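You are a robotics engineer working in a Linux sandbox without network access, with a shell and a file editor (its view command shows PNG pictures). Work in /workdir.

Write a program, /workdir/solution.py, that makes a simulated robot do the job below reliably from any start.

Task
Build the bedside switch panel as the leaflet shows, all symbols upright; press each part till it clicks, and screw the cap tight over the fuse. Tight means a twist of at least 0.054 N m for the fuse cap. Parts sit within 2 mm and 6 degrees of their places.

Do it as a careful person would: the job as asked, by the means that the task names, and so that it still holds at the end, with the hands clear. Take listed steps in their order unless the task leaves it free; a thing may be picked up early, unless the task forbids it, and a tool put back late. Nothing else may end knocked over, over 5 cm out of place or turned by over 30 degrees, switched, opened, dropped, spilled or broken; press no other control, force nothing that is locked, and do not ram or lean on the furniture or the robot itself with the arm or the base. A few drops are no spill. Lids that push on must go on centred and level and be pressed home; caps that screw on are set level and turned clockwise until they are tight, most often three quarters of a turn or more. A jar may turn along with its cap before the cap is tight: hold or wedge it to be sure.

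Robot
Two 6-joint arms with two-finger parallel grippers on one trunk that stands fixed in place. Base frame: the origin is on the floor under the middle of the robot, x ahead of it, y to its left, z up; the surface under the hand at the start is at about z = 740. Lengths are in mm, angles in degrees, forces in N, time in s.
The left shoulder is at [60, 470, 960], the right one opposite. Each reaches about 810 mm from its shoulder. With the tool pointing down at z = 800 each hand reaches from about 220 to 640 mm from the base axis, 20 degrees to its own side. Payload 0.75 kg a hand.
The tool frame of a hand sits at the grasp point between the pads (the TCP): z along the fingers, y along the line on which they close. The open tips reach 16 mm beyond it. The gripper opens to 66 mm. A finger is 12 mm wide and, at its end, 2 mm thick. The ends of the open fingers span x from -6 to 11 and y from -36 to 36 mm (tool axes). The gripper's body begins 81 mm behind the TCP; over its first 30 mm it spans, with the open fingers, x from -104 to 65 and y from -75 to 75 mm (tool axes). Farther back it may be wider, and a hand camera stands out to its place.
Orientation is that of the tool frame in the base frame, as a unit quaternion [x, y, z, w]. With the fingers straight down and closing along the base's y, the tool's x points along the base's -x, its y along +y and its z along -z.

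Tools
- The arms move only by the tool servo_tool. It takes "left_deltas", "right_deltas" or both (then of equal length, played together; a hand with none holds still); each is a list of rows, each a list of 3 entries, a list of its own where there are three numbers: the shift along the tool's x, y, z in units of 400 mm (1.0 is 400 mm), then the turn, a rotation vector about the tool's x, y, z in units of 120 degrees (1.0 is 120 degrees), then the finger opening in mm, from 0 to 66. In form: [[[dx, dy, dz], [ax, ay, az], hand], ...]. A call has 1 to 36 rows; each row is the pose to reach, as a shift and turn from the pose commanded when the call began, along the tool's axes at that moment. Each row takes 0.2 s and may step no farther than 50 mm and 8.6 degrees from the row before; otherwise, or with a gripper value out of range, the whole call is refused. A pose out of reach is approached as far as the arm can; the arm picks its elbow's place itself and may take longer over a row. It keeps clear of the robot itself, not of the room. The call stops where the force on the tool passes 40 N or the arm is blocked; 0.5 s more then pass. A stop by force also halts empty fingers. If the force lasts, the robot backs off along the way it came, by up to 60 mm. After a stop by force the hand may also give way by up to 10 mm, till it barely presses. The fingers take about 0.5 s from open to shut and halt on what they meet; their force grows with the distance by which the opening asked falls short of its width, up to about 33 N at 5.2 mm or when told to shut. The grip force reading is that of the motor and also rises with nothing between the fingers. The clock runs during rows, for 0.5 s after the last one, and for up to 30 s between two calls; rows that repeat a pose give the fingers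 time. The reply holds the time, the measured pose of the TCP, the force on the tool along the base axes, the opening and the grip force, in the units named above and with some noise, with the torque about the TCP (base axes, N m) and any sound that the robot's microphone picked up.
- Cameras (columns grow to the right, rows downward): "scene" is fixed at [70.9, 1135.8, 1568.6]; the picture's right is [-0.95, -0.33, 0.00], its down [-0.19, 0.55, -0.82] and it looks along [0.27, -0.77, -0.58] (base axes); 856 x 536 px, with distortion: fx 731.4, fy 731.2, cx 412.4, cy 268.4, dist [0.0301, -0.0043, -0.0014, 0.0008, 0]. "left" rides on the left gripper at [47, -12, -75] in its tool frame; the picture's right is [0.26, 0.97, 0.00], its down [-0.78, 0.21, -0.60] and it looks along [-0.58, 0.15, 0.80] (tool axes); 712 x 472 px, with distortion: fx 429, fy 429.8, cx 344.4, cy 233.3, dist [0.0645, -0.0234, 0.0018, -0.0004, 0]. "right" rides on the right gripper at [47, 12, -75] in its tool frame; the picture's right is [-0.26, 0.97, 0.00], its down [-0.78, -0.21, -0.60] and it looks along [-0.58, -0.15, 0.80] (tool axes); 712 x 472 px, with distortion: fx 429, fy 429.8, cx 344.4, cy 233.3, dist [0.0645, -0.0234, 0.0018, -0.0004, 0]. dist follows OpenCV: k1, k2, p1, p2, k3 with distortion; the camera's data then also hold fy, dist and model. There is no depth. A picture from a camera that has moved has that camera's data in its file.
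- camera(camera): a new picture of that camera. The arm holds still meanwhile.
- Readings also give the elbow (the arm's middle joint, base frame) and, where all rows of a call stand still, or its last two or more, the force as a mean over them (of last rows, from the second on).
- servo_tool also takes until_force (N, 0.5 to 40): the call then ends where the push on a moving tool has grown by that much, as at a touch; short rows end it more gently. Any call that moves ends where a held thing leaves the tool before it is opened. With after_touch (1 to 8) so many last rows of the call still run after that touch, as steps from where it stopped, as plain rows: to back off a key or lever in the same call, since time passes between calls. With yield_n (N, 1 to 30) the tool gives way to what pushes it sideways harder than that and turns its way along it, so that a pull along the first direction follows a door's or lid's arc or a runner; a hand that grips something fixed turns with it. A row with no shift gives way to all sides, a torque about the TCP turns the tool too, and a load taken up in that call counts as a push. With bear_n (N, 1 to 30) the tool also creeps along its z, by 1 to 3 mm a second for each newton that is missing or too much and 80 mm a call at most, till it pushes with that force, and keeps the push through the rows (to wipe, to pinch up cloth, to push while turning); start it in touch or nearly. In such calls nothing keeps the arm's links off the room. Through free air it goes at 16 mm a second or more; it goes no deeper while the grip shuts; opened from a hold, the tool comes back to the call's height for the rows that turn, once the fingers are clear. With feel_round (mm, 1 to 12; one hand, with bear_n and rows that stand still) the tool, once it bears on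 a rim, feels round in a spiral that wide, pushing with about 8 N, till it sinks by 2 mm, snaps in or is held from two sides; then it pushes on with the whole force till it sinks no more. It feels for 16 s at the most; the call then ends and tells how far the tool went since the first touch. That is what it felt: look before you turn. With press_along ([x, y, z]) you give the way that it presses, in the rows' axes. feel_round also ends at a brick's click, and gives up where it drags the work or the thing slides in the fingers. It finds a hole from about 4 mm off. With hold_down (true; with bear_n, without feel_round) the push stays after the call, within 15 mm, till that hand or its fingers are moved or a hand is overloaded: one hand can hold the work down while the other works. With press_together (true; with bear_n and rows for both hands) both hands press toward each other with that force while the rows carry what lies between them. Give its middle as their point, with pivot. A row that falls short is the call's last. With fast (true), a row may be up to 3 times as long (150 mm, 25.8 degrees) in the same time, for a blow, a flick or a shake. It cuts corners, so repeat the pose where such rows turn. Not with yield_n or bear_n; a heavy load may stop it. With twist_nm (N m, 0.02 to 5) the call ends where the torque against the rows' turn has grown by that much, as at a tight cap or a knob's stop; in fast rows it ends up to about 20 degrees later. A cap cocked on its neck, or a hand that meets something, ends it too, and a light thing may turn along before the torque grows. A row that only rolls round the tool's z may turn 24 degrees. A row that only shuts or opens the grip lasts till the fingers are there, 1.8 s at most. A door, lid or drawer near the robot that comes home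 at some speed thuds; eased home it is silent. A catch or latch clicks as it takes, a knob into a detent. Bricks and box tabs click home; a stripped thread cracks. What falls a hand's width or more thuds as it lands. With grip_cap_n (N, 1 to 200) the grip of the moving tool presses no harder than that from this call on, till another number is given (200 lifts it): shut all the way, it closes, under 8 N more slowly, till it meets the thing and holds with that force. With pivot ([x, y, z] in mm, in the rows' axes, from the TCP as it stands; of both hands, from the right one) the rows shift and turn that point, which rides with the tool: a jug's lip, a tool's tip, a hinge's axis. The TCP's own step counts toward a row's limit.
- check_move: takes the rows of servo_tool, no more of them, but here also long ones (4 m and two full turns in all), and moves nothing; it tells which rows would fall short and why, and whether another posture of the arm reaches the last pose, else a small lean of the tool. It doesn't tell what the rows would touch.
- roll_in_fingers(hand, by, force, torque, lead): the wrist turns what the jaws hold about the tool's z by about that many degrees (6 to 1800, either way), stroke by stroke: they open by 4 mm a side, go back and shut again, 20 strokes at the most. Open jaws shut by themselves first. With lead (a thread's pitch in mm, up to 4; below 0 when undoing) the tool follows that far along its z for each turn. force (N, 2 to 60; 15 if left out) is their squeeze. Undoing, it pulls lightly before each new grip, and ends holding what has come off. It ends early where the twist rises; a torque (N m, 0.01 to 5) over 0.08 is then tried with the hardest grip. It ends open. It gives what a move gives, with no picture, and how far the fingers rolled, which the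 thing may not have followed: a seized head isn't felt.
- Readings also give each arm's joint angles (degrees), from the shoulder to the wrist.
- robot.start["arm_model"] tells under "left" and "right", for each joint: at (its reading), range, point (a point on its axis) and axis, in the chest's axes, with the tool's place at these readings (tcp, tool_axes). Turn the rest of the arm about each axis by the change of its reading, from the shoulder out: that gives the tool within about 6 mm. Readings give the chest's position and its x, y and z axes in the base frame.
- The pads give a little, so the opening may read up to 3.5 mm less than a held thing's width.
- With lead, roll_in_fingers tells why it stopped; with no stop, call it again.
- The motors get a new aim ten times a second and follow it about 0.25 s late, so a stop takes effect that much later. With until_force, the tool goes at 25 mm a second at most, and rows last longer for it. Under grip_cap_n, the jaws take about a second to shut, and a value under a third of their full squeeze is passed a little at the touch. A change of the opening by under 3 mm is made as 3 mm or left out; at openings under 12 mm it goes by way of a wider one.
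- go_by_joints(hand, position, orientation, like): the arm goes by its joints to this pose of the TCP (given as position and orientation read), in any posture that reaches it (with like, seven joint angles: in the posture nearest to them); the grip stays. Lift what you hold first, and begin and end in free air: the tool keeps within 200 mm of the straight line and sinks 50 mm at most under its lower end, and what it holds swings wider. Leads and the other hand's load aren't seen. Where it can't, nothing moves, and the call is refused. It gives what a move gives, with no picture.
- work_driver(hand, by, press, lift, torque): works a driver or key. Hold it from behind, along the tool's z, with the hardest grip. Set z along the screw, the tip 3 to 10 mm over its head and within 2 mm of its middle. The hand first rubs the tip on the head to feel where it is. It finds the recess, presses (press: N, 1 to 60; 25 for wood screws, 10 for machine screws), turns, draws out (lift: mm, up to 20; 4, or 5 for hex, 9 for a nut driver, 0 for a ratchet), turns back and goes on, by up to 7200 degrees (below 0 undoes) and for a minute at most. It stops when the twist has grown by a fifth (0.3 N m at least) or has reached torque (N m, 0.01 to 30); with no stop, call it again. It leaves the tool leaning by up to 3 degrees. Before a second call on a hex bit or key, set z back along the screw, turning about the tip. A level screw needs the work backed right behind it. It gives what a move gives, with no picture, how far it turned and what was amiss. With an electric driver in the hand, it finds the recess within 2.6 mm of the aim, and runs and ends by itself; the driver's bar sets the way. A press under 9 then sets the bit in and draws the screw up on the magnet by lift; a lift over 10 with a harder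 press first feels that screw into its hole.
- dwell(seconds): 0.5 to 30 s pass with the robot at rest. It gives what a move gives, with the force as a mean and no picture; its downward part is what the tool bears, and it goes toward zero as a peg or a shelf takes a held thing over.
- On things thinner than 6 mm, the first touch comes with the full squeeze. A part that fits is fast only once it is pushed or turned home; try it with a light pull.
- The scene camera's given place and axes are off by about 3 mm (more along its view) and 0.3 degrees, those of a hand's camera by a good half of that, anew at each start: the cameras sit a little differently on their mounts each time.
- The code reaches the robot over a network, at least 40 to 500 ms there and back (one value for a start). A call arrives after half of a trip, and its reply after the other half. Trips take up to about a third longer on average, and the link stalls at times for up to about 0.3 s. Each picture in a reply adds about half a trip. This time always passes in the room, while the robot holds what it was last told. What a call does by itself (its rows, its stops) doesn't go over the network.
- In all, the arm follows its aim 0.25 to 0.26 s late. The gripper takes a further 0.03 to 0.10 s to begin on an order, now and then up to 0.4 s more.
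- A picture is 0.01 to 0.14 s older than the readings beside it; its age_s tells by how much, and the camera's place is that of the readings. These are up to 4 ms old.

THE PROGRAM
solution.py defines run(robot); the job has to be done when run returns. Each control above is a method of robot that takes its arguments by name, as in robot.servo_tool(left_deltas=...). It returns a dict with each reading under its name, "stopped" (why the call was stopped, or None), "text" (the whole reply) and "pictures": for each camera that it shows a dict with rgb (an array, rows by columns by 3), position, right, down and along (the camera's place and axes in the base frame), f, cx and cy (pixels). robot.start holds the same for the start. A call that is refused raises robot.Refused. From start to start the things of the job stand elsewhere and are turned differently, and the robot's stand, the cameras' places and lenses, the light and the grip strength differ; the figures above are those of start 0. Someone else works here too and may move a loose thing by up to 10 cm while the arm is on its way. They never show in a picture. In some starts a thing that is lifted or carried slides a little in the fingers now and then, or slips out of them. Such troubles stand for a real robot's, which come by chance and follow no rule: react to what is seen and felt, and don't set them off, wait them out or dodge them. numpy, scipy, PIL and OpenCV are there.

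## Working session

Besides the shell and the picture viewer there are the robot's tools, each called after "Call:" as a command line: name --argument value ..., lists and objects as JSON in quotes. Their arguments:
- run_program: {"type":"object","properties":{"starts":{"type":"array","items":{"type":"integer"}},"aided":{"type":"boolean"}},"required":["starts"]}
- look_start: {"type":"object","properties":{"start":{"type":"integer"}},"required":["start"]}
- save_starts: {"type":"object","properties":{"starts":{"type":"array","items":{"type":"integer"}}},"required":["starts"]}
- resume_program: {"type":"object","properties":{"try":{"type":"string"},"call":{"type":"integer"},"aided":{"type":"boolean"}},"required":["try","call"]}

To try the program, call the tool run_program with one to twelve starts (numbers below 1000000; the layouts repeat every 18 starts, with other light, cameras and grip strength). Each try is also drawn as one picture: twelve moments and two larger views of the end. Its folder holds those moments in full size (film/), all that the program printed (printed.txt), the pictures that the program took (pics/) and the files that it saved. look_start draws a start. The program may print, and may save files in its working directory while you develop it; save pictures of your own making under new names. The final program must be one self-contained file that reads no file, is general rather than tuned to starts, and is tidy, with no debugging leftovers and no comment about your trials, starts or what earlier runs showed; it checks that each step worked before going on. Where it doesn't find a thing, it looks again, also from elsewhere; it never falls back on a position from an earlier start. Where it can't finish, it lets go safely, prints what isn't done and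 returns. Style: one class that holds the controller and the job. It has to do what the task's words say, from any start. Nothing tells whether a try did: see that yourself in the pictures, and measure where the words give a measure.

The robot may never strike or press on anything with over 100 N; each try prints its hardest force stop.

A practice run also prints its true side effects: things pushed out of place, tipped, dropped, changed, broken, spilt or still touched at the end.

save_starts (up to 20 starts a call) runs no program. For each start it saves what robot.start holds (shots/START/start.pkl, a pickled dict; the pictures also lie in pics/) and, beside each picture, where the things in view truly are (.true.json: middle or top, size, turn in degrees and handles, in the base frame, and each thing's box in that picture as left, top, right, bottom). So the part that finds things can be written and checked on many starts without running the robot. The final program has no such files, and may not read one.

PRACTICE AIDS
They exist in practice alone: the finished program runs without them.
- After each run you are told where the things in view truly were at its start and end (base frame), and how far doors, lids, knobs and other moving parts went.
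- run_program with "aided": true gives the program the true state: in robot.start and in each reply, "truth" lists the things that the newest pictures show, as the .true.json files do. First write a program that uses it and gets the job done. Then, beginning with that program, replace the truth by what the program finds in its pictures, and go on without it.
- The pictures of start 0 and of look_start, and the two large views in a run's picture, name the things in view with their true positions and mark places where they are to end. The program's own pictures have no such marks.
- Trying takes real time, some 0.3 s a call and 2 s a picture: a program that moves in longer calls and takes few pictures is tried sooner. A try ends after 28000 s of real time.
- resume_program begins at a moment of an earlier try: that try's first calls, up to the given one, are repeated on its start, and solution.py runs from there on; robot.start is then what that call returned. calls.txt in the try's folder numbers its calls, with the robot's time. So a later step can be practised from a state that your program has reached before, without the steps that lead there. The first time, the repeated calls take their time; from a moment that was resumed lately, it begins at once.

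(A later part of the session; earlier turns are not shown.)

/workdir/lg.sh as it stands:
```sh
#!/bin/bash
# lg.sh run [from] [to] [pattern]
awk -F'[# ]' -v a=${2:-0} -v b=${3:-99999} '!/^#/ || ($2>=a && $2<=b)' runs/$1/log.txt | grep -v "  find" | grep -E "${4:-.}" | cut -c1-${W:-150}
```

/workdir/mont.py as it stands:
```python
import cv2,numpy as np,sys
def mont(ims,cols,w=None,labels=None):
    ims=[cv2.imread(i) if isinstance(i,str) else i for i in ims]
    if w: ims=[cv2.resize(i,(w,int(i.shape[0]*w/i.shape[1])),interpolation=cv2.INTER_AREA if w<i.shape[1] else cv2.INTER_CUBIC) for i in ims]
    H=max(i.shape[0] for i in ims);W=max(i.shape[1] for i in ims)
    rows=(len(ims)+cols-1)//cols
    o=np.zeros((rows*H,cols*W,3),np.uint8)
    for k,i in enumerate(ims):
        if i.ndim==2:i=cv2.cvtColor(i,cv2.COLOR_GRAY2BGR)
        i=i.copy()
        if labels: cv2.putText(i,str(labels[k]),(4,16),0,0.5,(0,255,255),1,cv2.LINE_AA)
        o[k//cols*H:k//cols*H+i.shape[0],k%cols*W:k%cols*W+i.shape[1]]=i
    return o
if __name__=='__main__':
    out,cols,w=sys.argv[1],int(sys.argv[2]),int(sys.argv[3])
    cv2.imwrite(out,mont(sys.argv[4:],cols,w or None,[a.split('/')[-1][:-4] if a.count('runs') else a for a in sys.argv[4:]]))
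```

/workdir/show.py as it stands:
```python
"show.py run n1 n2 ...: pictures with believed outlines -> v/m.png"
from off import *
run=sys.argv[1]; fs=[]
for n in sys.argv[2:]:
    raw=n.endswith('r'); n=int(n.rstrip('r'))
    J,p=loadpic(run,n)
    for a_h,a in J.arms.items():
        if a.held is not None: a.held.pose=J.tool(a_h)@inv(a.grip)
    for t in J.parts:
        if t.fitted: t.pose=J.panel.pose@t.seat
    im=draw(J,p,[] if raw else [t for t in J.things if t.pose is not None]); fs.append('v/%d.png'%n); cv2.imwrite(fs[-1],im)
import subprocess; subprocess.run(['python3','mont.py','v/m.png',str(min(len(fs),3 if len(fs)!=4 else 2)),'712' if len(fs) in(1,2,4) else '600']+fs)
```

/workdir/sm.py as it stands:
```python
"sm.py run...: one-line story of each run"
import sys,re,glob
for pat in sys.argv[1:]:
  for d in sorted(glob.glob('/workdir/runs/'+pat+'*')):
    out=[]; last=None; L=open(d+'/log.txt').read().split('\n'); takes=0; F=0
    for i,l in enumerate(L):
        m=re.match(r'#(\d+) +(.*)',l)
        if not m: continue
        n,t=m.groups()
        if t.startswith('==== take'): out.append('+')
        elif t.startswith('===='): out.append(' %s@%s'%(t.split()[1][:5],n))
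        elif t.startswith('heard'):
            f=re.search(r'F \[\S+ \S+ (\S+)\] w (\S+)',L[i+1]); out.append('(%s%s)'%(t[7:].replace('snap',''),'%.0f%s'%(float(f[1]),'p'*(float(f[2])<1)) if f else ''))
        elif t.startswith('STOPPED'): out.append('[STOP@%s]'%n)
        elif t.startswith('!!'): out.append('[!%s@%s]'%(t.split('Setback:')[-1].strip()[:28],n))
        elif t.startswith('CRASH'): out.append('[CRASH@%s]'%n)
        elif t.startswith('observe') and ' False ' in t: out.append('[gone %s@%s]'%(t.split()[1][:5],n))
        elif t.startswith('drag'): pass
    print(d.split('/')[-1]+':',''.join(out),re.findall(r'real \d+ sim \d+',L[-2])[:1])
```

Call:
run_program --starts '[10,12,14,33]' --aided true

```text
start 10: the program ran to its end; ended at 1699 s after 1017 calls; force stops 3, the hardest at 44 N; side effects: none; picture: runs/068_start10/film.png
truly, at the start (base frame, mm): switch panel base middle [526.0, 156.0, 766.0], turned -92.0 degrees; fuse middle [352.0, -134.0, 756.0], turned -86.0 degrees; grid frame middle [496.0, 383.0, 745.0], turned -88.0 degrees; light switch middle [380.0, 134.0, 751.0], turned 153.0 degrees; light switch middle [370.0, -22.0, 757.0], turned -76.0 degrees; lamp switch middle [332.0, 425.0, 751.0], turned 168.0 degrees; cooling switch middle [351.0, 211.0, 751.0], turned 138.0 degrees; fan regulator middle [359.0, 42.0, 761.0], turned 173.0 degrees; socket module middle [507.0, 531.0, 755.0], turned -2.0 degrees; charger module middle [339.0, -216.0, 751.0], turned -159.0 degrees; privacy switch middle [290.0, 509.0, 751.0], turned 48.0 degrees; housekeeping switch middle [286.0, 72.0, 751.0], turned 96.0 degrees; fuse holder middle [278.0, -53.0, 751.0], turned 166.0 degrees; fuse cap middle [369.0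, -71.0, 749.0], turned 9.0 degrees; cover plate middle [515.0, -134.0, 745.0], turned -82.0 degrees; regulator knob middle [608.0, -135.0, 751.0], turned 82.0 degrees
truly, at the end (base frame, mm): switch panel base middle [340.0, 90.0, 766.0], turned -93.0 degrees; fuse middle [301.0, 36.0, 811.0], turned -105.0 degrees; grid frame middle [340.0, 90.0, 793.0], turned -93.0 degrees; light switch middle [378.0, 144.0, 795.0], turned -93.0 degrees; light switch middle [377.0, 121.0, 795.0], turned -93.0 degrees; lamp switch middle [376.0, 99.0, 795.0], turned -94.0 degrees; cooling switch middle [374.0, 76.0, 795.0], turned -93.0 degrees; fan regulator middle [372.0, 43.0, 798.0], turned -93.0 degrees; socket module middle [308.0, 137.0, 793.0], turned -94.0 degrees; charger module middle [306.0, 103.0, 793.0], turned -93.0 degrees; privacy switch middle [304.0, 81.0, 795.0], turned -93.0 degrees; housekeeping switch middle [303.0, 58.0, 795.0], turned -94.0 degrees; fuse holder middle [302.0, 36.0, 795.0], turned -94.0 degrees; fuse cap middle [302.0, 36.0, 818.0], turned -65.0 degrees; cover plate middle [340.0, 90.0, 799.0], turned -94.0 degrees; regulator knob middle [372.0, 43.0, 816.0], turned -8.0 degrees
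knob there is no way to take it
knob there is no way to take it
The panel is built.

start 12: the program ran to its end; ended at 1312 s after 867 calls; force stops 0; side effects: none; picture: runs/068_start12/film.png
truly, at the start (base frame, mm): switch panel base middle [572.0, -90.0, 766.0], turned -93.0 degrees; fuse middle [424.0, -394.0, 756.0], turned -97.0 degrees; grid frame middle [564.0, 144.0, 745.0], turned -90.0 degrees; light switch middle [447.0, 264.0, 751.0], turned -68.0 degrees; light switch middle [438.0, -103.0, 751.0], turned -28.0 degrees; lamp switch middle [313.0, -61.0, 751.0], turned 132.0 degrees; cooling switch middle [423.0, -251.0, 751.0], turned -9.0 degrees; fan regulator middle [621.0, -272.0, 761.0], turned 66.0 degrees; socket module middle [428.0, 163.0, 755.0], turned 39.0 degrees; charger module middle [512.0, -279.0, 751.0], turned -52.0 degrees; privacy switch middle [357.0, 252.0, 751.0], turned 141.0 degrees; housekeeping switch middle [377.0, -99.0, 751.0], turned -46.0 degrees; fuse holder middle [370.0, 14.0, 751.0], turned -176.0 degrees; fuse cap middle [361.0, -191.0, 749.0], turned -32.0 degrees; cover plate middle [617.0, -424.0, 745.0], turned 164.0 degrees; regulator knob middle [328.0, -310.0, 747.0], turned -109.0 degrees
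truly, at the end (base frame, mm): switch panel base middle [374.0, -67.0, 766.0], turned -90.0 degrees; fan regulator middle [408.0, -113.0, 798.0], turned -91.0 degrees; charger module middle [339.0, -56.0, 793.0], turned -90.0 degrees; privacy switch middle [339.0, -79.0, 795.0], turned -90.0 degrees; housekeeping switch middle [338.0, -101.0, 795.0], turned -90.0 degrees; fuse holder middle [338.0, -123.0, 795.0], turned -90.0 degrees; fuse cap middle [338.0, -123.0, 818.0], turned -145.0 degrees; cover plate middle [374.0, -67.0, 799.0], turned -91.0 degrees; breakfast box left front ear middle [362.0, 508.0, 741.0], turned to -0.0 degrees (shut 90.0, open 0.0); vane middle [377.0, -638.0, 778.0], turned -90.0 degrees; breakfast box left side middle [362.0, 620.0, 741.0], turned to 0.0 degrees (shut 90.0, open 0.0); vane middle [377.0, -682.0, 778.0], turned -90.0 degrees; vane middle [457.0, -638.0, 778.0], turned -90.0 degrees; fuse block middle [378.0, -388.0, 745.0], turned -97.0 degrees; pickle pot middle [424.0, 367.0, 759.0], turned -90.0 degrees; breakfast box front wall middle [489.0, 508.0, 741.0], turned to -0.0 degrees (shut 90.0, open 0.0)
truly, parts that move: breakfast box left front ear turns from 90 (shut) to 0 (open) degrees: -0 at the start, -0 to -0 on the way, -0 at the end; breakfast box left side turns from 90 (shut) to 0 (open) degrees: 0 at the start, 0 to 0 on the way, 0 at the end; breakfast box front wall turns from 90 (shut) to 0 (open) degrees: -0 at the start, -0 to -0 on the way, -0 at the end
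frame the panel is not as it was
The panel is built.

start 14: the program ran to its end; ended at 616 s after 344 calls; force stops 0; side effects: none; picture: runs/068_start14/film.png
truly, at the start (base frame, mm): switch panel base middle [610.0, -205.0, 766.0], turned -97.0 degrees; fuse middle [449.0, -564.0, 756.0], turned -115.0 degrees; grid frame middle [583.0, 40.0, 745.0], turned -83.0 degrees; light switch middle [337.0, 29.0, 751.0], turned 136.0 degrees; light switch middle [407.0, -370.0, 751.0], turned 140.0 degrees; lamp switch middle [390.0, -219.0, 751.0], turned 6.0 degrees; cooling switch middle [525.0, 193.0, 751.0], turned -68.0 degrees; fan regulator middle [357.0, -296.0, 761.0], turned -12.0 degrees; socket module middle [439.0, 194.0, 756.0], turned -153.0 degrees; charger module middle [433.0, -5.0, 751.0], turned 67.0 degrees; privacy switch middle [445.0, 70.0, 751.0], turned -123.0 degrees; housekeeping switch middle [308.0, -422.0, 751.0], turned 41.0 degrees; fuse holder middle [340.0, 132.0, 751.0], turned -75.0 degrees; fuse cap middle [621.0, -379.0, 759.0], turned -176.0 degrees; cover plate middle [614.0, -454.0, 745.0], turned -95.0 degrees; regulator knob middle [471.0, -342.0, 747.0], turned 63.0 degrees
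truly, at the end (base frame, mm): switch panel base middle [392.0, -59.0, 766.0], turned -100.0 degrees; fuse middle [449.0, -564.0, 756.0], turned -115.0 degrees; grid frame middle [392.0, -59.0, 793.0], turned -100.0 degrees; cooling switch middle [527.0, 251.0, 751.0], turned -95.0 degrees; fan regulator middle [357.0, -296.0, 761.0], turned -12.0 degrees; socket module middle [439.0, 194.0, 756.0], turned -153.0 degrees; charger module middle [412.0, -457.0, 751.0], turned 119.0 degrees; privacy switch middle [418.0, 112.0, 751.0], turned -80.0 degrees; housekeeping switch middle [308.0, -422.0, 751.0], turned 41.0 degrees; fuse holder middle [340.0, 132.0, 751.0], turned -75.0 degrees; fuse cap middle [621.0, -379.0, 759.0], turned -176.0 degrees; cover plate middle [614.0, -454.0, 745.0], turned -95.0 degrees; breakfast box left side middle [362.0, 520.0, 741.0], turned to 0.0 degrees (shut 90.0, open 0.0); fuse block middle [409.0, -546.0, 745.0], turned -115.0 degrees; breakfast box left front ear middle [362.0, 408.0, 741.0], turned to -0.0 degrees (shut 90.0, open 0.0); breakfast box left back ear middle [362.0, 632.0, 741.0], turned to 0.0 degrees (shut 90.0, open 0.0)
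truly, parts that move: breakfast box left front ear turns from 90 (shut) to 0 (open) degrees: -0 at the start, -0 to -0 on the way, -0 at the end; breakfast box left side turns from 90 (shut) to 0 (open) degrees: 0 at the start, 0 to 0 on the way, 0 at the end; breakfast box left back ear turns from 90 (shut) to 0 (open) degrees: 0 at the start, 0 to 0 on the way, 0 at the end
cooling there is no way to take it
cooling there is no way to take it
cooling there is no way to take it
cooling there is no way to take it
cooling there is no way to take it
cooling there is no way to take it
cooling there is no way to take it
Not fitted: cooling, regulator, socket, charger, privacy, housekeeping, holder, cover, fuse, cap, knob

start 33: the program ran to its end; ended at 1482 s after 877 calls; force stops 0; side effects: none; picture: runs/068_start33/film.png
truly, at the start (base frame, mm): switch panel base middle [570.0, 150.0, 766.0], turned -87.0 degrees; fuse middle [409.0, -204.0, 756.0], turned -93.0 degrees; grid frame middle [547.0, 384.0, 745.0], turned -166.0 degrees; light switch middle [421.0, 200.0, 751.0], turned 23.0 degrees; light switch middle [360.0, -311.0, 751.0], turned 129.0 degrees; lamp switch middle [367.0, 301.0, 751.0], turned -128.0 degrees; cooling switch middle [354.0, -98.0, 751.0], turned 169.0 degrees; fan regulator middle [413.0, 17.0, 761.0], turned -123.0 degrees; socket module middle [345.0, 223.0, 755.0], turned -10.0 degrees; charger module middle [425.0, -99.0, 751.0], turned 128.0 degrees; privacy switch middle [331.0, 385.0, 751.0], turned -149.0 degrees; housekeeping switch middle [360.0, 120.0, 751.0], turned 26.0 degrees; fuse holder middle [328.0, -32.0, 751.0], turned 94.0 degrees; fuse cap middle [542.0, -80.0, 748.0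], turned -162.0 degrees; cover plate middle [587.0, -120.0, 745.0], turned -72.0 degrees; regulator knob middle [554.0, -6.0, 747.0], turned 146.0 degrees
truly, at the end (base frame, mm): switch panel base middle [365.0, 60.0, 766.0], turned -89.0 degrees; fuse middle [331.0, 3.0, 811.0], turned -94.0 degrees; grid frame middle [365.0, 60.0, 793.0], turned -89.0 degrees; lamp switch middle [400.0, 72.0, 795.0], turned -89.0 degrees; cooling switch middle [400.0, 49.0, 795.0], turned -89.0 degrees; fan regulator middle [401.0, 15.0, 798.0], turned -89.0 degrees; charger module middle [330.0, 70.0, 793.0], turned -89.0 degrees; privacy switch middle [330.0, 48.0, 795.0], turned -89.0 degrees; housekeeping switch middle [331.0, 25.0, 795.0], turned -89.0 degrees; fuse holder middle [331.0, 3.0, 795.0], turned -89.0 degrees; fuse cap middle [331.0, 3.0, 818.0], turned -139.0 degrees; cover plate middle [365.0, 60.0, 799.0], turned -89.0 degrees; vane middle [377.0, -482.0, 778.0], turned -90.0 degrees; vane middle [377.0, -438.0, 778.0], turned -90.0 degrees; pickle pot middle [424.0, 567.0, 759.0], turned -90.0 degrees; vane middle [457.0, -482.0, 778.0], turned -90.0 degrees
lamp there is no way to take it
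The panel is built.
```

```bash
cd /workdir; python3 sm.py 068; grep FINAL runs/068*/log.txt; W=170 ./lg.sh 068_start14 240 344 | grep -v "slide push" | head -70
```

```text
068_start10:  surve@0 base@67++++++ frame@189 inser@196() light@212++ inser@248(38p) light@276 inser@285(21) lamp@303+ inser@334(20) cooli@347+ inser@369(26) regul@383 inser@391(21) socke@410 inser@417() charg@433++ inser@476(25p) priva@503++ inser@543(32p) house@567+ inser@592(19) holde@610+ inser@632(29p) cover@661 inser@667(33p) fuse@719 inser@727 cap@741 inser@749 turn@758(pop) press@893[STOP@907][STOP@915][STOP@924](4p) knob@925+[!there is no way to take it@942]+[!there is no way to take it@950]+++ inser@997(15) clear@1013 end@1017 end@1017 ['real 1996 sim 1698']
068_start12:  surve@0 base@67+++++ frame@176 inser@185[!the panel is not as it was@189]++ inser@254(28) light@271 inser@278(19) light@295++ inser@328(29p) lamp@358 inser@364(24) cooli@382++ inser@414(22) regul@430 inser@436(21) socke@450 inser@458(23) charg@474++ inser@509(32p) priva@536+ inser@553(25) house@571 inser@580(28) holde@597+ inser@623(21) cover@639 inser@648(28p) fuse@676 inser@681 cap@693 inser@699 turn@705 knob@840 inser@845(26) clear@863 end@867 end@867 ['real 1667 sim 1312']
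068_start14:  surve@0 base@65++++ frame@155 inser@164(23p) light@192 inser@200(23) light@215+ inser@234() lamp@249+ inser@268(23) cooli@287[gone cooli@290][!there is no way to take it@300]+[!there is no way to take it@306]+[!there is no way to take it@312]+[!there is no way to take it@318]+[!there is no way to take it@324]+[!there is no way to take it@330]+[!there is no way to take it@336] end@344 end@344 ['real 761 sim 616']
068_start33:  surve@0 base@67+++++++++ frame@234 inser@240(23) light@256 inser@263(19) light@277++ inser@308(22) lamp@326[!there is no way to take it@326]++++ inser@375(19p) cooli@398 inser@403(22) regul@419 inser@427(26) socke@446 inser@452(18) charg@467++ inser@503(22) priva@522++ inser@554(19) house@569 inser@577(21) holde@593 inser@603(25) cover@620 inser@629(22p) fuse@665 inser@671 cap@684+ inser@707 turn@716 knob@853 inser@860(16) clear@873 end@877 end@877 ['real 1776 sim 1482']
runs/068_start10/log.txt:#1015 FINAL []
runs/068_start12/log.txt:#865 FINAL []
runs/068_start33/log.txt:#875 FINAL []
#247     heard: snap
#249 ==== lamp real 595 sim 449
#249   plan lamp right lean 40 q [-11.0 36.0 110.0 52.0 49.0 -138.0] -> [460.0 -260.0 0.0] y-100.0 t0.0 1.5s
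#251   observe lamp True 0.77/164 [476.3 -394.0 9.5] y80.3 t86.0 known moved 2.4 0.3 | true lamp d=[1.3 0.9 -0.3] y79 t86 z739.0
#258   hold lamp w 43.9 0.85/135 [0.6 0.5 -0.5 -0.2 0.2 -0.2] | true lamp d=[1.0 2.7 0.2] y-100 t1 z760.0
#262 ==== take lamp real 618 sim 472
#262   plan lamp right lean 10 q [25.0 32.0 102.0 9.0 40.0 112.0] -> None 0.0s
#264   observe lamp True 0.73/168 [460.1 -261.1 0.0] y-100.0 t0.0 known moved 1.0 0.0 | true lamp d=[1.1 1.9 -0.6] y-100 t0 z740.0
#268 ==== insert lamp real 623 sim 479
#270   hold lamp w 43.9 0.66/133 [-2.0 -1.4 0.3 -2.1 5.1 -1.1] | true lamp d=[-1.3 1.5 1.0] y-100 t0 z819.0
#270   aim 0.75/445 panel moved [0.7 -1.0 0.5 0.0 0.0 -0.4]
#276     wiggle 4 miss [-0.4 -1.7 -4.2] F [-2.0 -2.2 7.8]
#278     wiggle 4 miss [0.3 -0.1 -6.4] F [-3.1 -3.2 0.7]
#284     heard: snap
#287 ==== cooling real 658 sim 505
#287   plan cooling left lean 0 q [30.0 51.0 68.0 -1.0 62.0 142.0] -> [513.7 115.0 9.5] y-60.0 t86.0 1.7s
#290   observe cooling False 0.15/149 [528.8 180.6 9.5] y-68.8 t86.0  moved 0.0 0.0 | true cooling d=[-4.4 -54.3 -0.3] y-95 t86 z739.0
#300   observe cooling True 0.83/327 [523.2 237.0 9.5] y-95.4 t86.0  moved 0.4 1.0 | true cooling d=[-2.2 3.2 -0.3] y-95 t86 z739.0
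#300 !! SETBACK <run_path>.Setback: there is no way to take it
#306   observe cooling True 0.80/513 [523.4 237.4 9.5] y-94.8 t86.0  moved 0.4 0.5 | true cooling d=[-2.2 3.6 -0.3] y-95 t86 z739.0
#306   hindrance of cooling None
#306 ==== take cooling real 693 sim 543
#306 !! SETBACK <run_path>.Setback: there is no way to take it
#312   observe cooling True 0.83/513 [523.2 237.2 9.5] y-94.9 t86.0  moved 0.3 0.0 | true cooling d=[-2.3 3.4 -0.3] y-95 t86 z739.0
#312   hindrance of cooling None
#312 ==== take cooling real 705 sim 555
#312 !! SETBACK <run_path>.Setback: there is no way to take it
#318   observe cooling True 0.80/513 [523.1 237.2 9.5] y-94.8 t86.0  moved 0.1 0.1 | true cooling d=[-2.5 3.4 -0.3] y-95 t86 z739.0
#318   hindrance of cooling None
#318 ==== take cooling real 715 sim 566
#318 !! SETBACK <run_path>.Setback: there is no way to take it
#324   observe cooling True 0.73/513 [523.4 237.1 9.4] y-94.8 t86.0  moved 0.3 0.0 | true cooling d=[-2.1 3.4 -0.3] y-95 t86 z739.0
#324   hindrance of cooling None
#324 ==== take cooling real 726 sim 577
#324 !! SETBACK <run_path>.Setback: there is no way to take it
#330   observe cooling True 0.81/513 [523.1 237.1 9.5] y-94.8 t86.0  moved 0.3 0.1 | true cooling d=[-2.5 3.4 -0.3] y-95 t86 z739.0
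#330   hindrance of cooling None
#330 ==== take cooling real 736 sim 588
#330 !! SETBACK <run_path>.Setback: there is no way to take it
#336   observe cooling True 0.81/513 [523.0 237.1 9.4] y-95.0 t86.0  moved 0.1 0.3 | true cooling d=[-2.5 3.3 -0.3] y-95 t86 z739.0
#336   hindrance of cooling None
#336 ==== take cooling real 747 sim 600
#336 !! SETBACK <run_path>.Setback: there is no way to take it
#342   observe cooling True 0.71/513 [523.2 236.6 9.4] y-95.5 t86.0  moved 0.5 0.4 | true cooling d=[-2.2 2.8 -0.3] y-95 t86 z739.0
#342   hindrance of cooling None
#344 ==== end real 761 sim 616
#344 cpu 169 rss 601
#344 ==== end real 761 sim 616
```

```bash
cd /workdir; cat src/j_plan.py src/i_map.py
```

```text
    # ------------------------------------------------------------ planning

    def seats(self, thing, panel):
        """The poses in which a part sits right on the panel."""
        spins = {'cover': (0, 180)}.get(thing.kind, range(0, 360, 15) if thing.kind in ROUND else (0,))
        return panel[..., None, :, :] @ thing.seat @ turn('z', np.array(spins))

    def fitting_efforts(self, thing, ways, panel):
        """The effort of fitting a part, for each hand and grip."""
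        poses = self.seats(thing, panel)[..., None, :, :] @ ways.poses[ways.fits]
        efforts = np.full((2, *panel.shape[:-2], len(ways.fits)), np.inf)
        efforts[..., ways.fits] = [2 * self.effort(hand, poses).min(-2) for hand in SIDE]
        return efforts + ways.hidden

    def grip_efforts(self, thing, ways, poses, terrain):
        """The effort of taking or leaving a thing at each pose, for each hand and grip."""
        tools = poses[:, None] @ ways.poses
        level = abs(tools[..., 2, 1]) < 0.2
        openings = np.broadcast_to(np.minimum(ways.widths + 15, 66), level.shape)
        efforts = np.full((2, *level.shape), np.inf)
        efforts[:, level] = [1 + self.effort(hand, tools[level], openings[level], terrain) for hand in SIDE]
        return efforts + norm(ways.poses[:, :2, 3], axis=-1) / 40 * (thing.kind in PLATES)

    def accessible(self, thing, among=None):
        """Whether some grip on a part is free, with all other things about or just these."""
        terrain = self.terrain(thing, among)
        return np.isfinite(self.grip_efforts(thing, grips(thing.kind), facing_up(thing)[None], terrain)).any()

    def fixtures(self):
        """The things that are never set aside."""
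        return [thing for thing in self.others(None) if thing.kind not in SMALL + PLATES]

    def hindrance(self, thing):
        """A part that keeps the fingers from another and can itself be taken, if there is one."""
        among = self.fixtures()
        near = [other for other in self.others(thing) if other.kind in SMALL + PLATES]
        near.sort(key=lambda other: (other.kind in SMALL, -norm(centre(other) - centre(thing))))
        for other in near if self.accessible(thing, [t for t in among if t is not thing]) else []:
            if self.accessible(thing, [t for t in (*among, other) if t is not thing]):
                among.append(other)
            elif self.accessible(other):
                return other
        return None

    def poised(self, tools):
        """What speaks for each hand and grip because the hand already hovers over it."""
        gaps = [apart(self.tool(hand), tools) for hand in SIDE]
        return np.array([0.4 * (distance < 150) * (angle < 25) for distance, angle in gaps])

    def places(self, thing, terrain):
        """Poses in which a thing can be put down on the mat, and what speaks against each."""
        blocked = (terrain.heights > 0) | ~self.mat | self.lane
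        gaps = ndimage.distance_transform_edt(~blocked) * 2.5
        spots = np.array(list(product(np.arange(280, 660, 15), np.arange(-590, 600, 15), [TABLE])))
        spots = spots[gaps[cells(spots)] > np.ptp(thing.shape.corners, axis=0)[:2].min() / 2 + 12]
        goal = (self.panel.pose if self.berth is None else self.berth)[:3, 3]
        detour = (norm(spots - centre(thing), axis=1) + 0.5 * norm(spots - goal, axis=1)) / 600
        detour += 0.6 * np.exp(-(gaps[cells(spots)] - thing.shape.radius).clip(0) / 15)
        chosen = []
        for index in np.argsort(detour):
            if len(chosen) < 50 and all(norm(spots[index] - spots[k]) > 14 + len(chosen) for k in chosen):
                chosen.append(index)
        tilts = [0] + {'knob': [-90, 90], 'cap': [-90, 90]}.get(thing.kind, [-86, 86] * (thing.kind in MODULES))
        turns = np.array([turn('z', yaw) @ resting(thing.shape, turn('y', tilt))
                          for yaw in range(0, 360, 20) for tilt in tilts])
        poses = (shift(*spots[chosen].T)[:, None] @ turns).reshape(-1, 4, 4)
        free = gaps[cells(apply(poses, foot_points(thing.shape)))].min(-1) > 10
        rolls = (abs(poses[:, 2, 2]) < 0.5) * (1.0 if thing.kind in ROUND else 0.1)
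        return poses[free], (np.repeat(detour[chosen], len(turns)) + rolls)[free]

    def plan(self, thing, aside=()):
        """The next grip on a part, and where to put it down with it (None: it can be fitted with that grip).
        aside: room that the part has to make, as things."""
        ways, terrain, thing.pose = grips(thing.kind), self.terrain(thing), facing_up(thing)
        taking = self.grip_efforts(thing, ways, thing.pose[None], terrain)[:, 0] - self.poised(thing.pose @ ways.poses)
        taking += np.random.default_rng(self.setbacks).uniform(0, 0.4 * self.setbacks, taking.shape)
        holding = self.fitting_efforts(thing, ways, self.panel.pose if self.berth is None else self.berth)
        total, spot = taking + holding, None
        if aside or total.min() > 3.2:
            terrain = self.terrain(among=[*self.others(thing), *aside])
            poses, drawback = self.places(thing, terrain)
            efforts = np.concatenate([self.grip_efforts(thing, ways, some, terrain)
                                      for some in np.array_split(poses, 12)], 1)
            for _ in range(3):
                onward = efforts + (drawback + (efforts + holding[:, None]).min((0, 2)).clip(max=30))[:, None]
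                holding = np.minimum(holding, onward.min(1, initial=np.inf))
            if len(poses) and (aside or (taking + onward.min(1)).min() < total.min()):
                total, spot = taking + onward.min(1), poses[onward.argmin(1)]
        if not np.isfinite(total.min()) or aside and spot is None:
            self.blocked = thing
            raise Setback('there is no way to take it')
        side, way = np.unravel_index(total.argmin(), total.shape)
        return Record(hand=list(SIDE)[side], grip=ways.poses[way], width=ways.widths[way],
                      spot=None if spot is None else spot[side, way])

    def crossings(self, poses, blocked):
        """How many points round the foot of the base lie on the blocked part of a map, at each pose."""
        foot = self.panel.shape.points[self.panel.shape.points[:, 2] < 1] * [1.08, 1.1, 1]
        return blocked[cells(apply(poses, foot))].sum(-1)

    def berth_efforts(self, berths):
        """The effort of fitting all parts with the base at each of these poses."""
        cost = np.zeros(len(berths))
        for thing in [thing for thing in self.parts if not thing.fitted]:
            ways = grips(thing.kind)
            ways.fits &= thing.kind not in ROUND or abs(ways.poses[:, 1, 1] - 1) < 1e-6
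            ways.fits &= norm(ways.poses[:, :2, 3], axis=-1) < 50
            efforts = self.fitting_efforts(thing, ways, berths).min(-1)
            right = int(thing.kind == 'fuse' or thing.pose is not None and thing.pose[1, 3] < 0)
            cost += np.minimum(efforts[right], efforts[1 - right] + (30 if thing.kind in ('fuse', *PLATES) else 2.5))
        return cost

    def choose_berth(self):
        """A place for the base at which both arms reach all seats, with little in the way."""
        turned = wrap(-90 - heading(self.panel.pose)) * np.array([0, 0.5, 1])
        berths = np.array([shift(x, y, TABLE) @ turn('z', heading(self.panel.pose) + angle)
                           for x, y, angle in product(range(350, 460, 15), range(-60, 140, 15), turned)])
        distance, angle = apart(self.panel.pose, berths)
        cost = self.berth_efforts(berths) + distance / 150 + angle / 40
        fixed = (self.clutter > 8) | ~self.mat | (stamp([t for t in self.others(None) if t.kind in FLOORS]) > 0)
        small = [thing for thing in self.others(None) if thing.kind in SMALL]
        places = np.array([centre(thing) for thing in small]).reshape(-1, 3)
        bother = np.array([0.7 if self.accessible(thing, self.fixtures()) else 8.0 for thing in small])
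        for index in np.nonzero(np.isfinite(cost))[0]:
            way = np.array([between(self.panel.pose, berths[index], share) for share in np.linspace(0.2, 1, 5)])
            swept = (abs(apply(inv(way), places)[..., :2]) < (140, 118)).all(-1).any(0)
            cost[index] += 0.7 * self.crossings(way, fixed).sum() + bother[swept].sum()
        return berths[cost.argmin()]

    # ------------------------------------------------------------ free room and reach

    def find_brim(self, pictures):
        """Where, on the left, the green mat gives way to the pale table beside it."""
        xs = np.arange(*AREA[:2], 10)
        mat = np.max([self.flatten(p, p.likes('mat') * p.mask, xs, MAP_Y, 0) > 0.3 for p in pictures], 0)
        return MAP_Y[mat.mean(0) > 0.3].max() - 25

    def carve(self, pictures):
        """Lowers the bound on the height of unknown things wherever a picture sees past it to the table."""
        known = self.others(None)
        for picture in pictures:
            mat = np.maximum(picture.likes('mat') > 0.3, cv2.dilate(self.covered(picture, known), np.ones((9, 9))))
            mat = cv2.morphologyEx(np.float32(mat), cv2.MORPH_CLOSE, np.ones((5, 5))) * picture.mask
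            table = cv2.morphologyEx(np.maximum(mat, picture.likes('white') > 0.2), cv2.MORPH_CLOSE, np.ones((15, 15)))
            self.mat |= self.flatten(picture, mat, MAP_X, MAP_Y, 0) > 0.5
            for height in range(0, 80, 8):
                free = self.flatten(picture, mat, MAP_X, MAP_Y, height) > 0.5
                free |= (self.flatten(picture, table * picture.mask, MAP_X, MAP_Y, height) > 0.5) & (MAP_Y > self.brim)
                free &= (MAP_Y < self.brim + 55) | (height > 45)  # what stands on the next table can look like table
                self.clutter[free] = np.minimum(self.clutter[free], height)
        self.clutter[:(self.mat.mean(1) > 0.3).argmax() + 4] = 0  # the table ends where the mat does

    def strays(self, hand):
        """Looks whether something lies in the base's lane that is not known to be there."""
        seen, free = np.zeros((2, *self.lane.shape))
        for picture in self.views(hand, self.berth[:3, 3], 340, ((-40, -10), (40, -10))):
            mask = picture.mask * (1 - cv2.dilate(self.covered(picture, self.others(None)), np.ones((21, 21))))
            seen += self.flatten(picture, mask, MAP_X, MAP_Y, 0)
            free += self.flatten(picture, mask * (likeness(picture.tone, 'mat', 1) > 0.2), MAP_X, MAP_Y, 0)
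        odd = (seen > 0.9) & (free < 0.3) & self.lane & (self.mat.mean(1) > 0.3)[:, None]
        return ndimage.binary_erosion(odd, np.ones((5, 5))).any()

    def terrain(self, without=None, among=None):
        """Maps of how high things stand: as they are, and spread by a finger's and by a hand's margin.
        Of the known things they hold all but one, or those given."""
        leaflet = np.float32(np.clip(2.5 * (MAP_X - 750), 0, 300))[:, None]
        heights = np.maximum(np.maximum(self.clutter, leaflet), stamp(self.others(without) if among is None else among))
        return Record(heights=heights, near=spread(heights, 5), wide=spread(heights, 20))

    def room(self, hand, poses):
        """By about how many degrees the arm stays within its bounds at these poses; below zero where it can't."""
        q = self.angles(hand, poses)
        room = np.minimum(q - JOINT_RANGE[0], JOINT_RANGE[1] - q).min(-1)
        for barred in self.arms[hand].barred:
            room = np.minimum(room, np.nan_to_num(abs(q - barred).max(-1), nan=99) - 7)
        return np.nan_to_num(np.minimum(room, (body_gap(hand, forward(hand, q)) - 14) / 1.5), nan=-99)

    def effort(self, hand, poses, openings=None, terrain=None, margin=0.0):
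        """How awkward each tool pose is for an arm: inf if it is out of reach or, given a terrain, blocked."""
        lean = np.degrees(np.arccos(np.clip(-poses[..., 2, 2], -1, 1)))
        cost = np.where(lean < 50, (lean / 70) ** 2, np.inf)
        if terrain:
            for opening in np.unique(openings):
                some = np.isfinite(cost) & (openings == opening)
                body = lowest(poses[some], BODY_POINTS, terrain.wide) - margin
                tight, near = (lowest(poses[some], finger_points(opening), heights) - margin
                               for heights in (terrain.heights, terrain.near))
                cost[some] += np.where((body > 6) & (tight > 1), np.exp(-body.clip(0) / 12) + 0.6 * (near < 1), np.inf)
        some = np.isfinite(cost)
        room = np.minimum(self.room(hand, poses[some]), self.room(hand, shift(z=50) @ poses[some]) + 3)
        cost[some] += np.where(room > 2, 1.5 * np.exp(-room.clip(0) / 9), np.inf)
        return cost
```

```bash
cd /workdir; cat an26.py; python3 an26.py 068_start14/ck_336.pkl; python3 show.py 068_start14 340 342
```

```text
from off import *
import sys
for ck in sys.argv[1:]:
    J=loadck(ck)
    print(ck,[(t.kind,None if t.pose is None else centre(t).round().astype(int).tolist()) for t in J.things])
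cv2.imwrite('v/map.png',mapim(J))
068_start14/ck_336.pkl [('base', [391, -56, 776]), ('block', [411, -545, 745]), ('frame', [391, -56, 792]), ('light', [436, -6, 794]), ('light', [433, -28, 794]), ('lamp', [428, -51, 794]), ('cooling', [525, 254, 751]), ('regulator', [357, -295, 761]), ('socket', [436, 196, 755]), ('charger', [415, -456, 751]), ('privacy', [415, 115, 751]), ('housekeeping', [309, -421, 751]), ('holder', [337, 134, 751]), ('cover', [616, -452, 745]), ('fuse', [451, -563, 756]), ('cap', [623, -376, 759]), ('knob', [472, -339, 747])]
```

View /workdir/v/map.png

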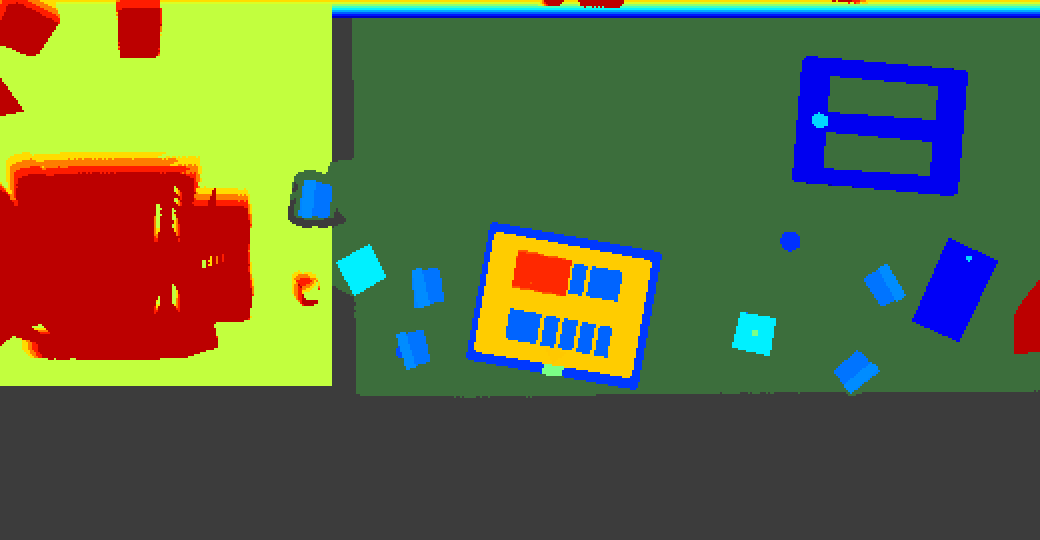

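View /workdir/v/m.png

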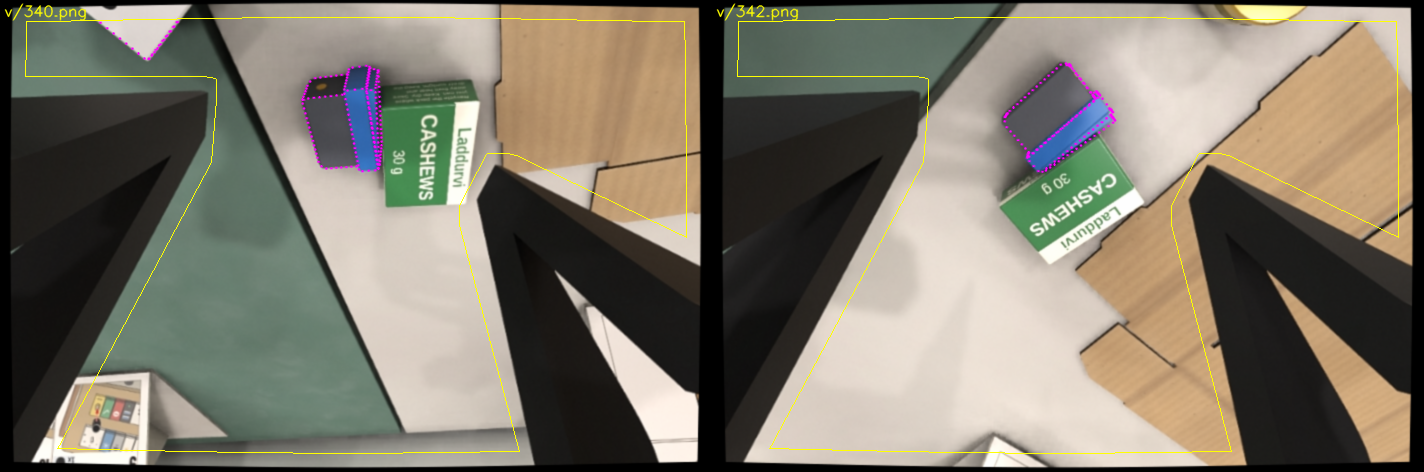

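```bash
cd /workdir; W=170 ./lg.sh 068_start10 925 997 | grep -v "slide push" | head -40; W=170 ./lg.sh 068_start33 326 375 | grep -v "slide push" | head -30; cat off.py
```

```text
#925    press_on [0.0 0.0 63.2] gap 0.3 13 1
#925 ==== knob real 1761 sim 1476
#925   plan knob right lean 41 q [39.0 55.0 69.0 -50.0 32.0 -106.0] -> [460.0 -125.0 0.0] y-100.0 t0.0 5.9s
#928   observe knob True 0.76/92 [619.0 -128.2 11.7] y3.5 t90.0 known moved 2.0 2.0 | true knob d=[3.5 5.4 0.7] y85 t87 z736.0
#936   hold knob w 22.1 0.83/68 [0.6 -0.8 -2.1 -1.7 -1.1 1.1] | true knob d=[4.4 6.9 0.6] y64 t175 z758.0
#940 ==== take knob real 1792 sim 1510
#940   plan knob right lean 25 q [34.0 42.0 90.0 31.0 38.0 -68.0] -> None 0.1s
#942   observe knob True 0.75/92 [458.6 -126.2 15.0] y81.6 t180.0 known moved 15.1 180.0 | true knob d=[2.6 5.8 0.5] y65 t180 z740.0
#942 !! SETBACK <run_path>.Setback: there is no way to take it
#948   observe knob True 0.76/274 [458.7 -127.3 15.0] y-143.6 t180.0 known moved 1.0 0.1 | true knob d=[2.7 4.7 0.5] y65 t180 z740.0
#948   hindrance of knob None
#948 ==== take knob real 1812 sim 1529
#948   plan knob right lean 49 q [53.0 42.0 106.0 -103.0 36.0 140.0] -> [435.7 -189.8 11.7] y-40.0 t90.0 7.1s
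#950   observe knob True 0.85/92 [459.3 -125.8 15.0] y-164.0 t180.0 known moved 1.6 7.9 | true knob d=[3.3 6.2 0.5] y65 t180 z740.0
#950 !! SETBACK <run_path>.Setback: there is no way to take it
#956   observe knob True 0.82/270 [458.5 -127.3 15.0] y-163.8 t180.0 known moved 1.7 17.1 | true knob d=[2.5 4.7 0.5] y65 t180 z740.0
#956   hindrance of knob None
#956 ==== take knob real 1846 sim 1560
#956   plan knob right lean 49 q [52.0 41.0 108.0 -111.0 34.0 144.0] -> [435.7 -189.8 11.7] y-40.0 t90.0 6.4s
#958   observe knob True 0.65/92 [457.5 -127.5 15.0] y-172.9 t180.0 known moved 1.1 5.4 | true knob d=[1.5 4.5 0.5] y65 t180 z740.0
#958   plan knob right lean 49 q [23.0 58.0 69.0 50.0 75.0 -120.0] -> [435.7 -189.8 11.7] y-40.0 t90.0 6.1s
#961   observe knob True 0.62/92 [459.1 -126.4 15.0] y-65.4 t180.0 known moved 1.9 5.8 | true knob d=[3.1 5.6 0.5] y65 t180 z740.0
#961   plan knob right lean 49 q [55.0 43.0 103.0 -94.0 40.0 136.0] -> [435.7 -189.8 11.7] y-40.0 t90.0 6.6s
#963   observe knob True 0.76/92 [457.9 -126.3 15.0] y3.4 t180.0 known moved 1.1 0.9 | true knob d=[1.9 5.7 0.5] y65 t180 z740.0
#970   hold knob w 20.9 0.72/63 [1.3 0.5 -0.7 1.3 0.2 0.7] | true knob d=[3.9 3.5 1.1] y48 t91 z756.0
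#975 ==== take knob real 1914 sim 1623
#975   plan knob right lean 49 q [57.0 49.0 89.0 -57.0 68.0 136.0] -> [445.0 -170.0 0.0] y-100.0 t0.0 6.7s
#977   observe knob True 0.51/90 [438.7 -192.0 11.7] y-37.3 t90.0 known moved 3.5 2.7 | true knob d=[4.8 3.6 0.7] y53 t83 z735.0
#985   hold knob w 22.3 0.89/65 [2.5 0.8 -1.0 -0.9 -6.8 -5.1] | true knob d=[3.6 4.7 -0.5] y12 t6 z758.0
#989 ==== take knob real 1944 sim 1653
#989   plan knob right lean 25 q [27.0 43.0 88.0 31.0 54.0 -101.0] -> None 0.1s
#991   observe knob True 0.71/92 [445.3 -170.2 -0.0] y-100.2 t0.0 known moved 0.4 0.2 | true knob d=[3.3 4.8 0.5] y15 t0 z740.0
#997 ==== insert knob real 1953 sim 1666
#326 ==== lamp real 791 sim 647
#326 !! SETBACK <run_path>.Setback: there is no way to take it
#333   observe lamp True 0.79/468 [359.0 285.3 9.5] y-128.7 t86.0  moved 0.4 0.2 | true lamp d=[2.8 -2.2 -0.3] y-128 t86 z739.0
#333   hindrance of lamp housekeeping
#333 ==== take housekeeping real 805 sim 663
#333   plan housekeeping left lean 10 q [23.0 30.0 105.0 12.0 47.0 -105.0] -> [475.0 235.0 0.0] y100.0 t0.0 1.3s
#335   observe housekeeping True 0.69/162 [430.7 280.3 -0.0] y58.7 t0.0 known moved 0.5 1.3 | true housekeeping d=[2.7 -2.7 -0.7] y59 t0 z740.0
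#340   hold housekeeping w 43.9 0.84/134 [0.1 -0.2 -0.0 -0.8 -0.5 -0.1] | true housekeeping d=[2.1 -2.7 -0.4] y100 t0 z762.0
#344 ==== take lamp real 823 sim 684
#344   plan lamp left lean 0 q [28.0 25.0 121.0 -2.0 34.0 -99.0] -> [386.7 298.9 9.5] y-140.0 t86.0 1.2s
#346   observe lamp True 0.69/152 [359.2 285.8 9.5] y-128.6 t86.0 known moved 0.5 0.2 | true lamp d=[3.0 -1.7 -0.3] y-128 t86 z739.0
#352   hold lamp w 43.9 0.69/123 [0.2 0.2 0.1 0.2 0.9 -0.2] | true lamp d=[2.4 -2.8 -0.3] y-145 t86 z762.0
#356 ==== take lamp real 840 sim 701
#356   plan lamp left lean 45 q [8.0 46.0 91.0 30.0 78.0 -148.0] -> [415.0 310.0 0.0] y40.0 t0.0 1.4s
#358   observe lamp True 0.82/169 [387.1 297.5 9.5] y-139.6 t86.0 known moved 0.3 0.4 | true lamp d=[2.3 -2.3 -0.3] y-140 t86 z739.0
#365   hold lamp w 43.9 0.72/138 [0.2 -0.1 -0.2 -0.5 0.7 -0.5] | true lamp d=[3.0 -3.0 0.1] y40 t1 z762.0
#369 ==== take lamp real 861 sim 722
#369   plan lamp left lean 20 q [36.0 25.0 118.0 -35.0 36.0 104.0] -> None 0.0s
#371   observe lamp True 0.71/160 [416.6 308.6 -0.0] y39.1 t0.0 known moved 1.1 0.9 | true lamp d=[3.6 -2.4 -0.7] y39 t0 z740.0
#375 ==== insert lamp real 869 sim 731
"offline helpers"
import sys,pickle,time,glob,json
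import numpy as np
W='/workdir/'
def build(extra=''):
    fs=sorted(glob.glob(W+'src/*.py')); out=''
    for f in fs:
        t=open(f).read()
        if t.startswith('    #') and 'class PanelBuilder' not in out: out+='\nclass PanelBuilder:\n'
        out+=t
    return out
exec(compile(build(),'built','exec'))
open(W+'v/built.py','w').write(build())
np.set_printoptions(suppress=True,linewidth=200,precision=2)
from mont import mont
NAME={'switch panel base':'base','grid frame':'frame','cover plate':'cover','fuse block':'block','light switch':'light','lamp switch':'lamp','cooling switch':'cooling','privacy switch':'privacy','housekeeping switch':'housekeeping','charger module':'charger','socket module':'socket','fuse holder':'holder','fan regulator':'regulator','regulator knob':'knob','fuse cap':'cap','fuse':'fuse'}
def pose_of(t):
    k=NAME[t['name']]; c=SHAPES[k].corners
    R=turn('z',t['yaw'])@turn('y',-t['tilt'])
    return shift(*t['centre'])@R@shift(z=-t['size'][2]/2) if t['tilt']>10 else shift(*t['centre'][:2],t['foot_top_z'][0])@R
def true_things(i):
    import truth as T
    ts=T.truth(i%18)
    for f in glob.glob(W+'runs/011_start%d/log.pkl'%(i%18)):
        for e in pickle.load(open(f,'rb')):
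            for t in e['truth']:
                if not any(o['name']==t['name'] and norm(np.subtract(o['centre'],t['centre']))<15 for o in ts): ts.append(t)
    return [Record(kind=NAME[t['name']],pose=pose_of(t),t=t) for t in ts if t['name'] in NAME]
def draw(J,p,things,cam=None,s=1):
    cam=J.camera(p) if cam is None else cam
    im=cv2.resize(np.clip(p.rgb[...,::-1],0,255).astype(np.uint8),None,fx=s,fy=s,interpolation=cv2.INTER_CUBIC).copy()
    for t in things:
        i=J.seen_edges(p,cam,t,t.pose,[])
        for u in project(p,cam,apply(t.pose,t.shape.points[i])): cv2.circle(im,tuple(np.round(((u+.5)*s-.5)*16).astype(int)),10,(255,0,255),-1,cv2.LINE_AA,4)
    c,_=cv2.findContours(cv2.resize(p.mask,None,fx=s,fy=s).astype(np.uint8),cv2.RETR_LIST,cv2.CHAIN_APPROX_SIMPLE); cv2.drawContours(im,c,-1,(0,255,255))
    return im
def survey(i,run='011'):
    start=pickle.load(open(W+f'shots/{i}/start.pkl','rb')); J=PanelBuilder(Record(start=start)); ps=[]
    for e in pickle.load(open(W+f'runs/{run}_start{i}/log.pkl','rb')):
        J.note(e['r']); ps.append(J.develop(e['h'],dict(e['pic'],rgb=cv2.imread(W+f'runs/{run}_start{i}/'+e['file'])[...,::-1])))
    return J,ps,start
COL={'mat':(60,110,60),'dark':(90,40,90),'black':(40,40,40),'slate':(200,140,110),'grey':(170,170,170),'steel':(200,200,120),'white':(255,255,255),'gold':(0,140,200),'wood':(130,180,230),'brown':(30,60,130),'red':(0,0,255),'yellow':(0,255,255),'green':(0,255,0),'blue':(255,0,0)}
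def classes(p):
    L=np.array([likeness(p.tone,c) for c in COL]); k=L.argmax(0); m=L.max(0)[...,None]
    return np.uint8((np.array(list(COL.values()))[k]*m+(1-m)*[255,0,255])*p.mask[...,None])

def loadck(path):
    J=PanelBuilder.__new__(PanelBuilder); vars(J).update(pickle.load(open(W+'runs/'+path,'rb'))); pad(J); return J
def pad(J):
    for a in J.arms.values():
        if len(a.errors)==16: a.errors=np.insert(a.errors,10,[0,0])
def loadpic(run,n,J=None,own=True):
    """picture n of a run; with own, J's arms/things are set as at that time"""
    e=pickle.load(open(W+f'runs/{run}/d/{n:04d}.pkl','rb'))
    if J is None: J=PanelBuilder.__new__(PanelBuilder); own=True
    if own:
        J.things=[Record(shape=SHAPES[t.kind],**vars(t)) for t in e['things']]; J.panel,J.block,*J.parts=J.things
        J.arms=e['arms']; pad(J)
        for a in J.arms.values(): a.held=J.things[a.held] if isinstance(a.held,int) and not isinstance(a.held,bool) else None
    else: J.arms[e['hand']].width=e['arms'][e['hand']].width
    p=J.develop(e['hand'],dict(e['shot'],rgb=cv2.imread(W+f'runs/{run}/d/{n:04d}.png')[...,::-1])); p.n=n; p.truth=e['truth']
    return J,p
def picnums(run): return sorted(int(f[-8:-4]) for f in glob.glob(W+f'runs/{run}/d/*.png'))
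def rebuild(J):
    """panel shape with the fitted parts"""
    for t in J.parts:
        if t.fitted: J.join(t,t.seat)
    for h,a in J.arms.items():
        if a.held is not None: a.held.pose=J.tool(h)@inv(a.grip)
def drawfit(J,p,t,pose,others=(),s=2,im=None,col=(255,0,255)):
    cam=J.camera(p)
    if im is None: im=cv2.resize(np.clip(p.rgb[...,::-1],0,255).astype(np.uint8),None,fx=s,fy=s,interpolation=cv2.INTER_CUBIC).copy()
    i=J.seen_edges(p,cam,t,pose,others)
    for u in project(p,cam,apply(pose,t.shape.points[i])): cv2.circle(im,tuple(np.round(((u+.5)*s-.5)*16).astype(int)),20,col,-1,cv2.LINE_AA,4)
    return im
def mapim(J,without=None):
    T=J.terrain(without); h=T.heights; im=cv2.applyColorMap(np.uint8(np.clip(h*3,0,255)),cv2.COLORMAP_JET); im[h==0]=(60,60,60); im[(h==0)&J.mat]=(60,110,60)
    im=im[:270,60:-60][::-1,::-1]; return cv2.resize(im,None,fx=2,fy=2,interpolation=cv2.INTER_NEAREST)
```

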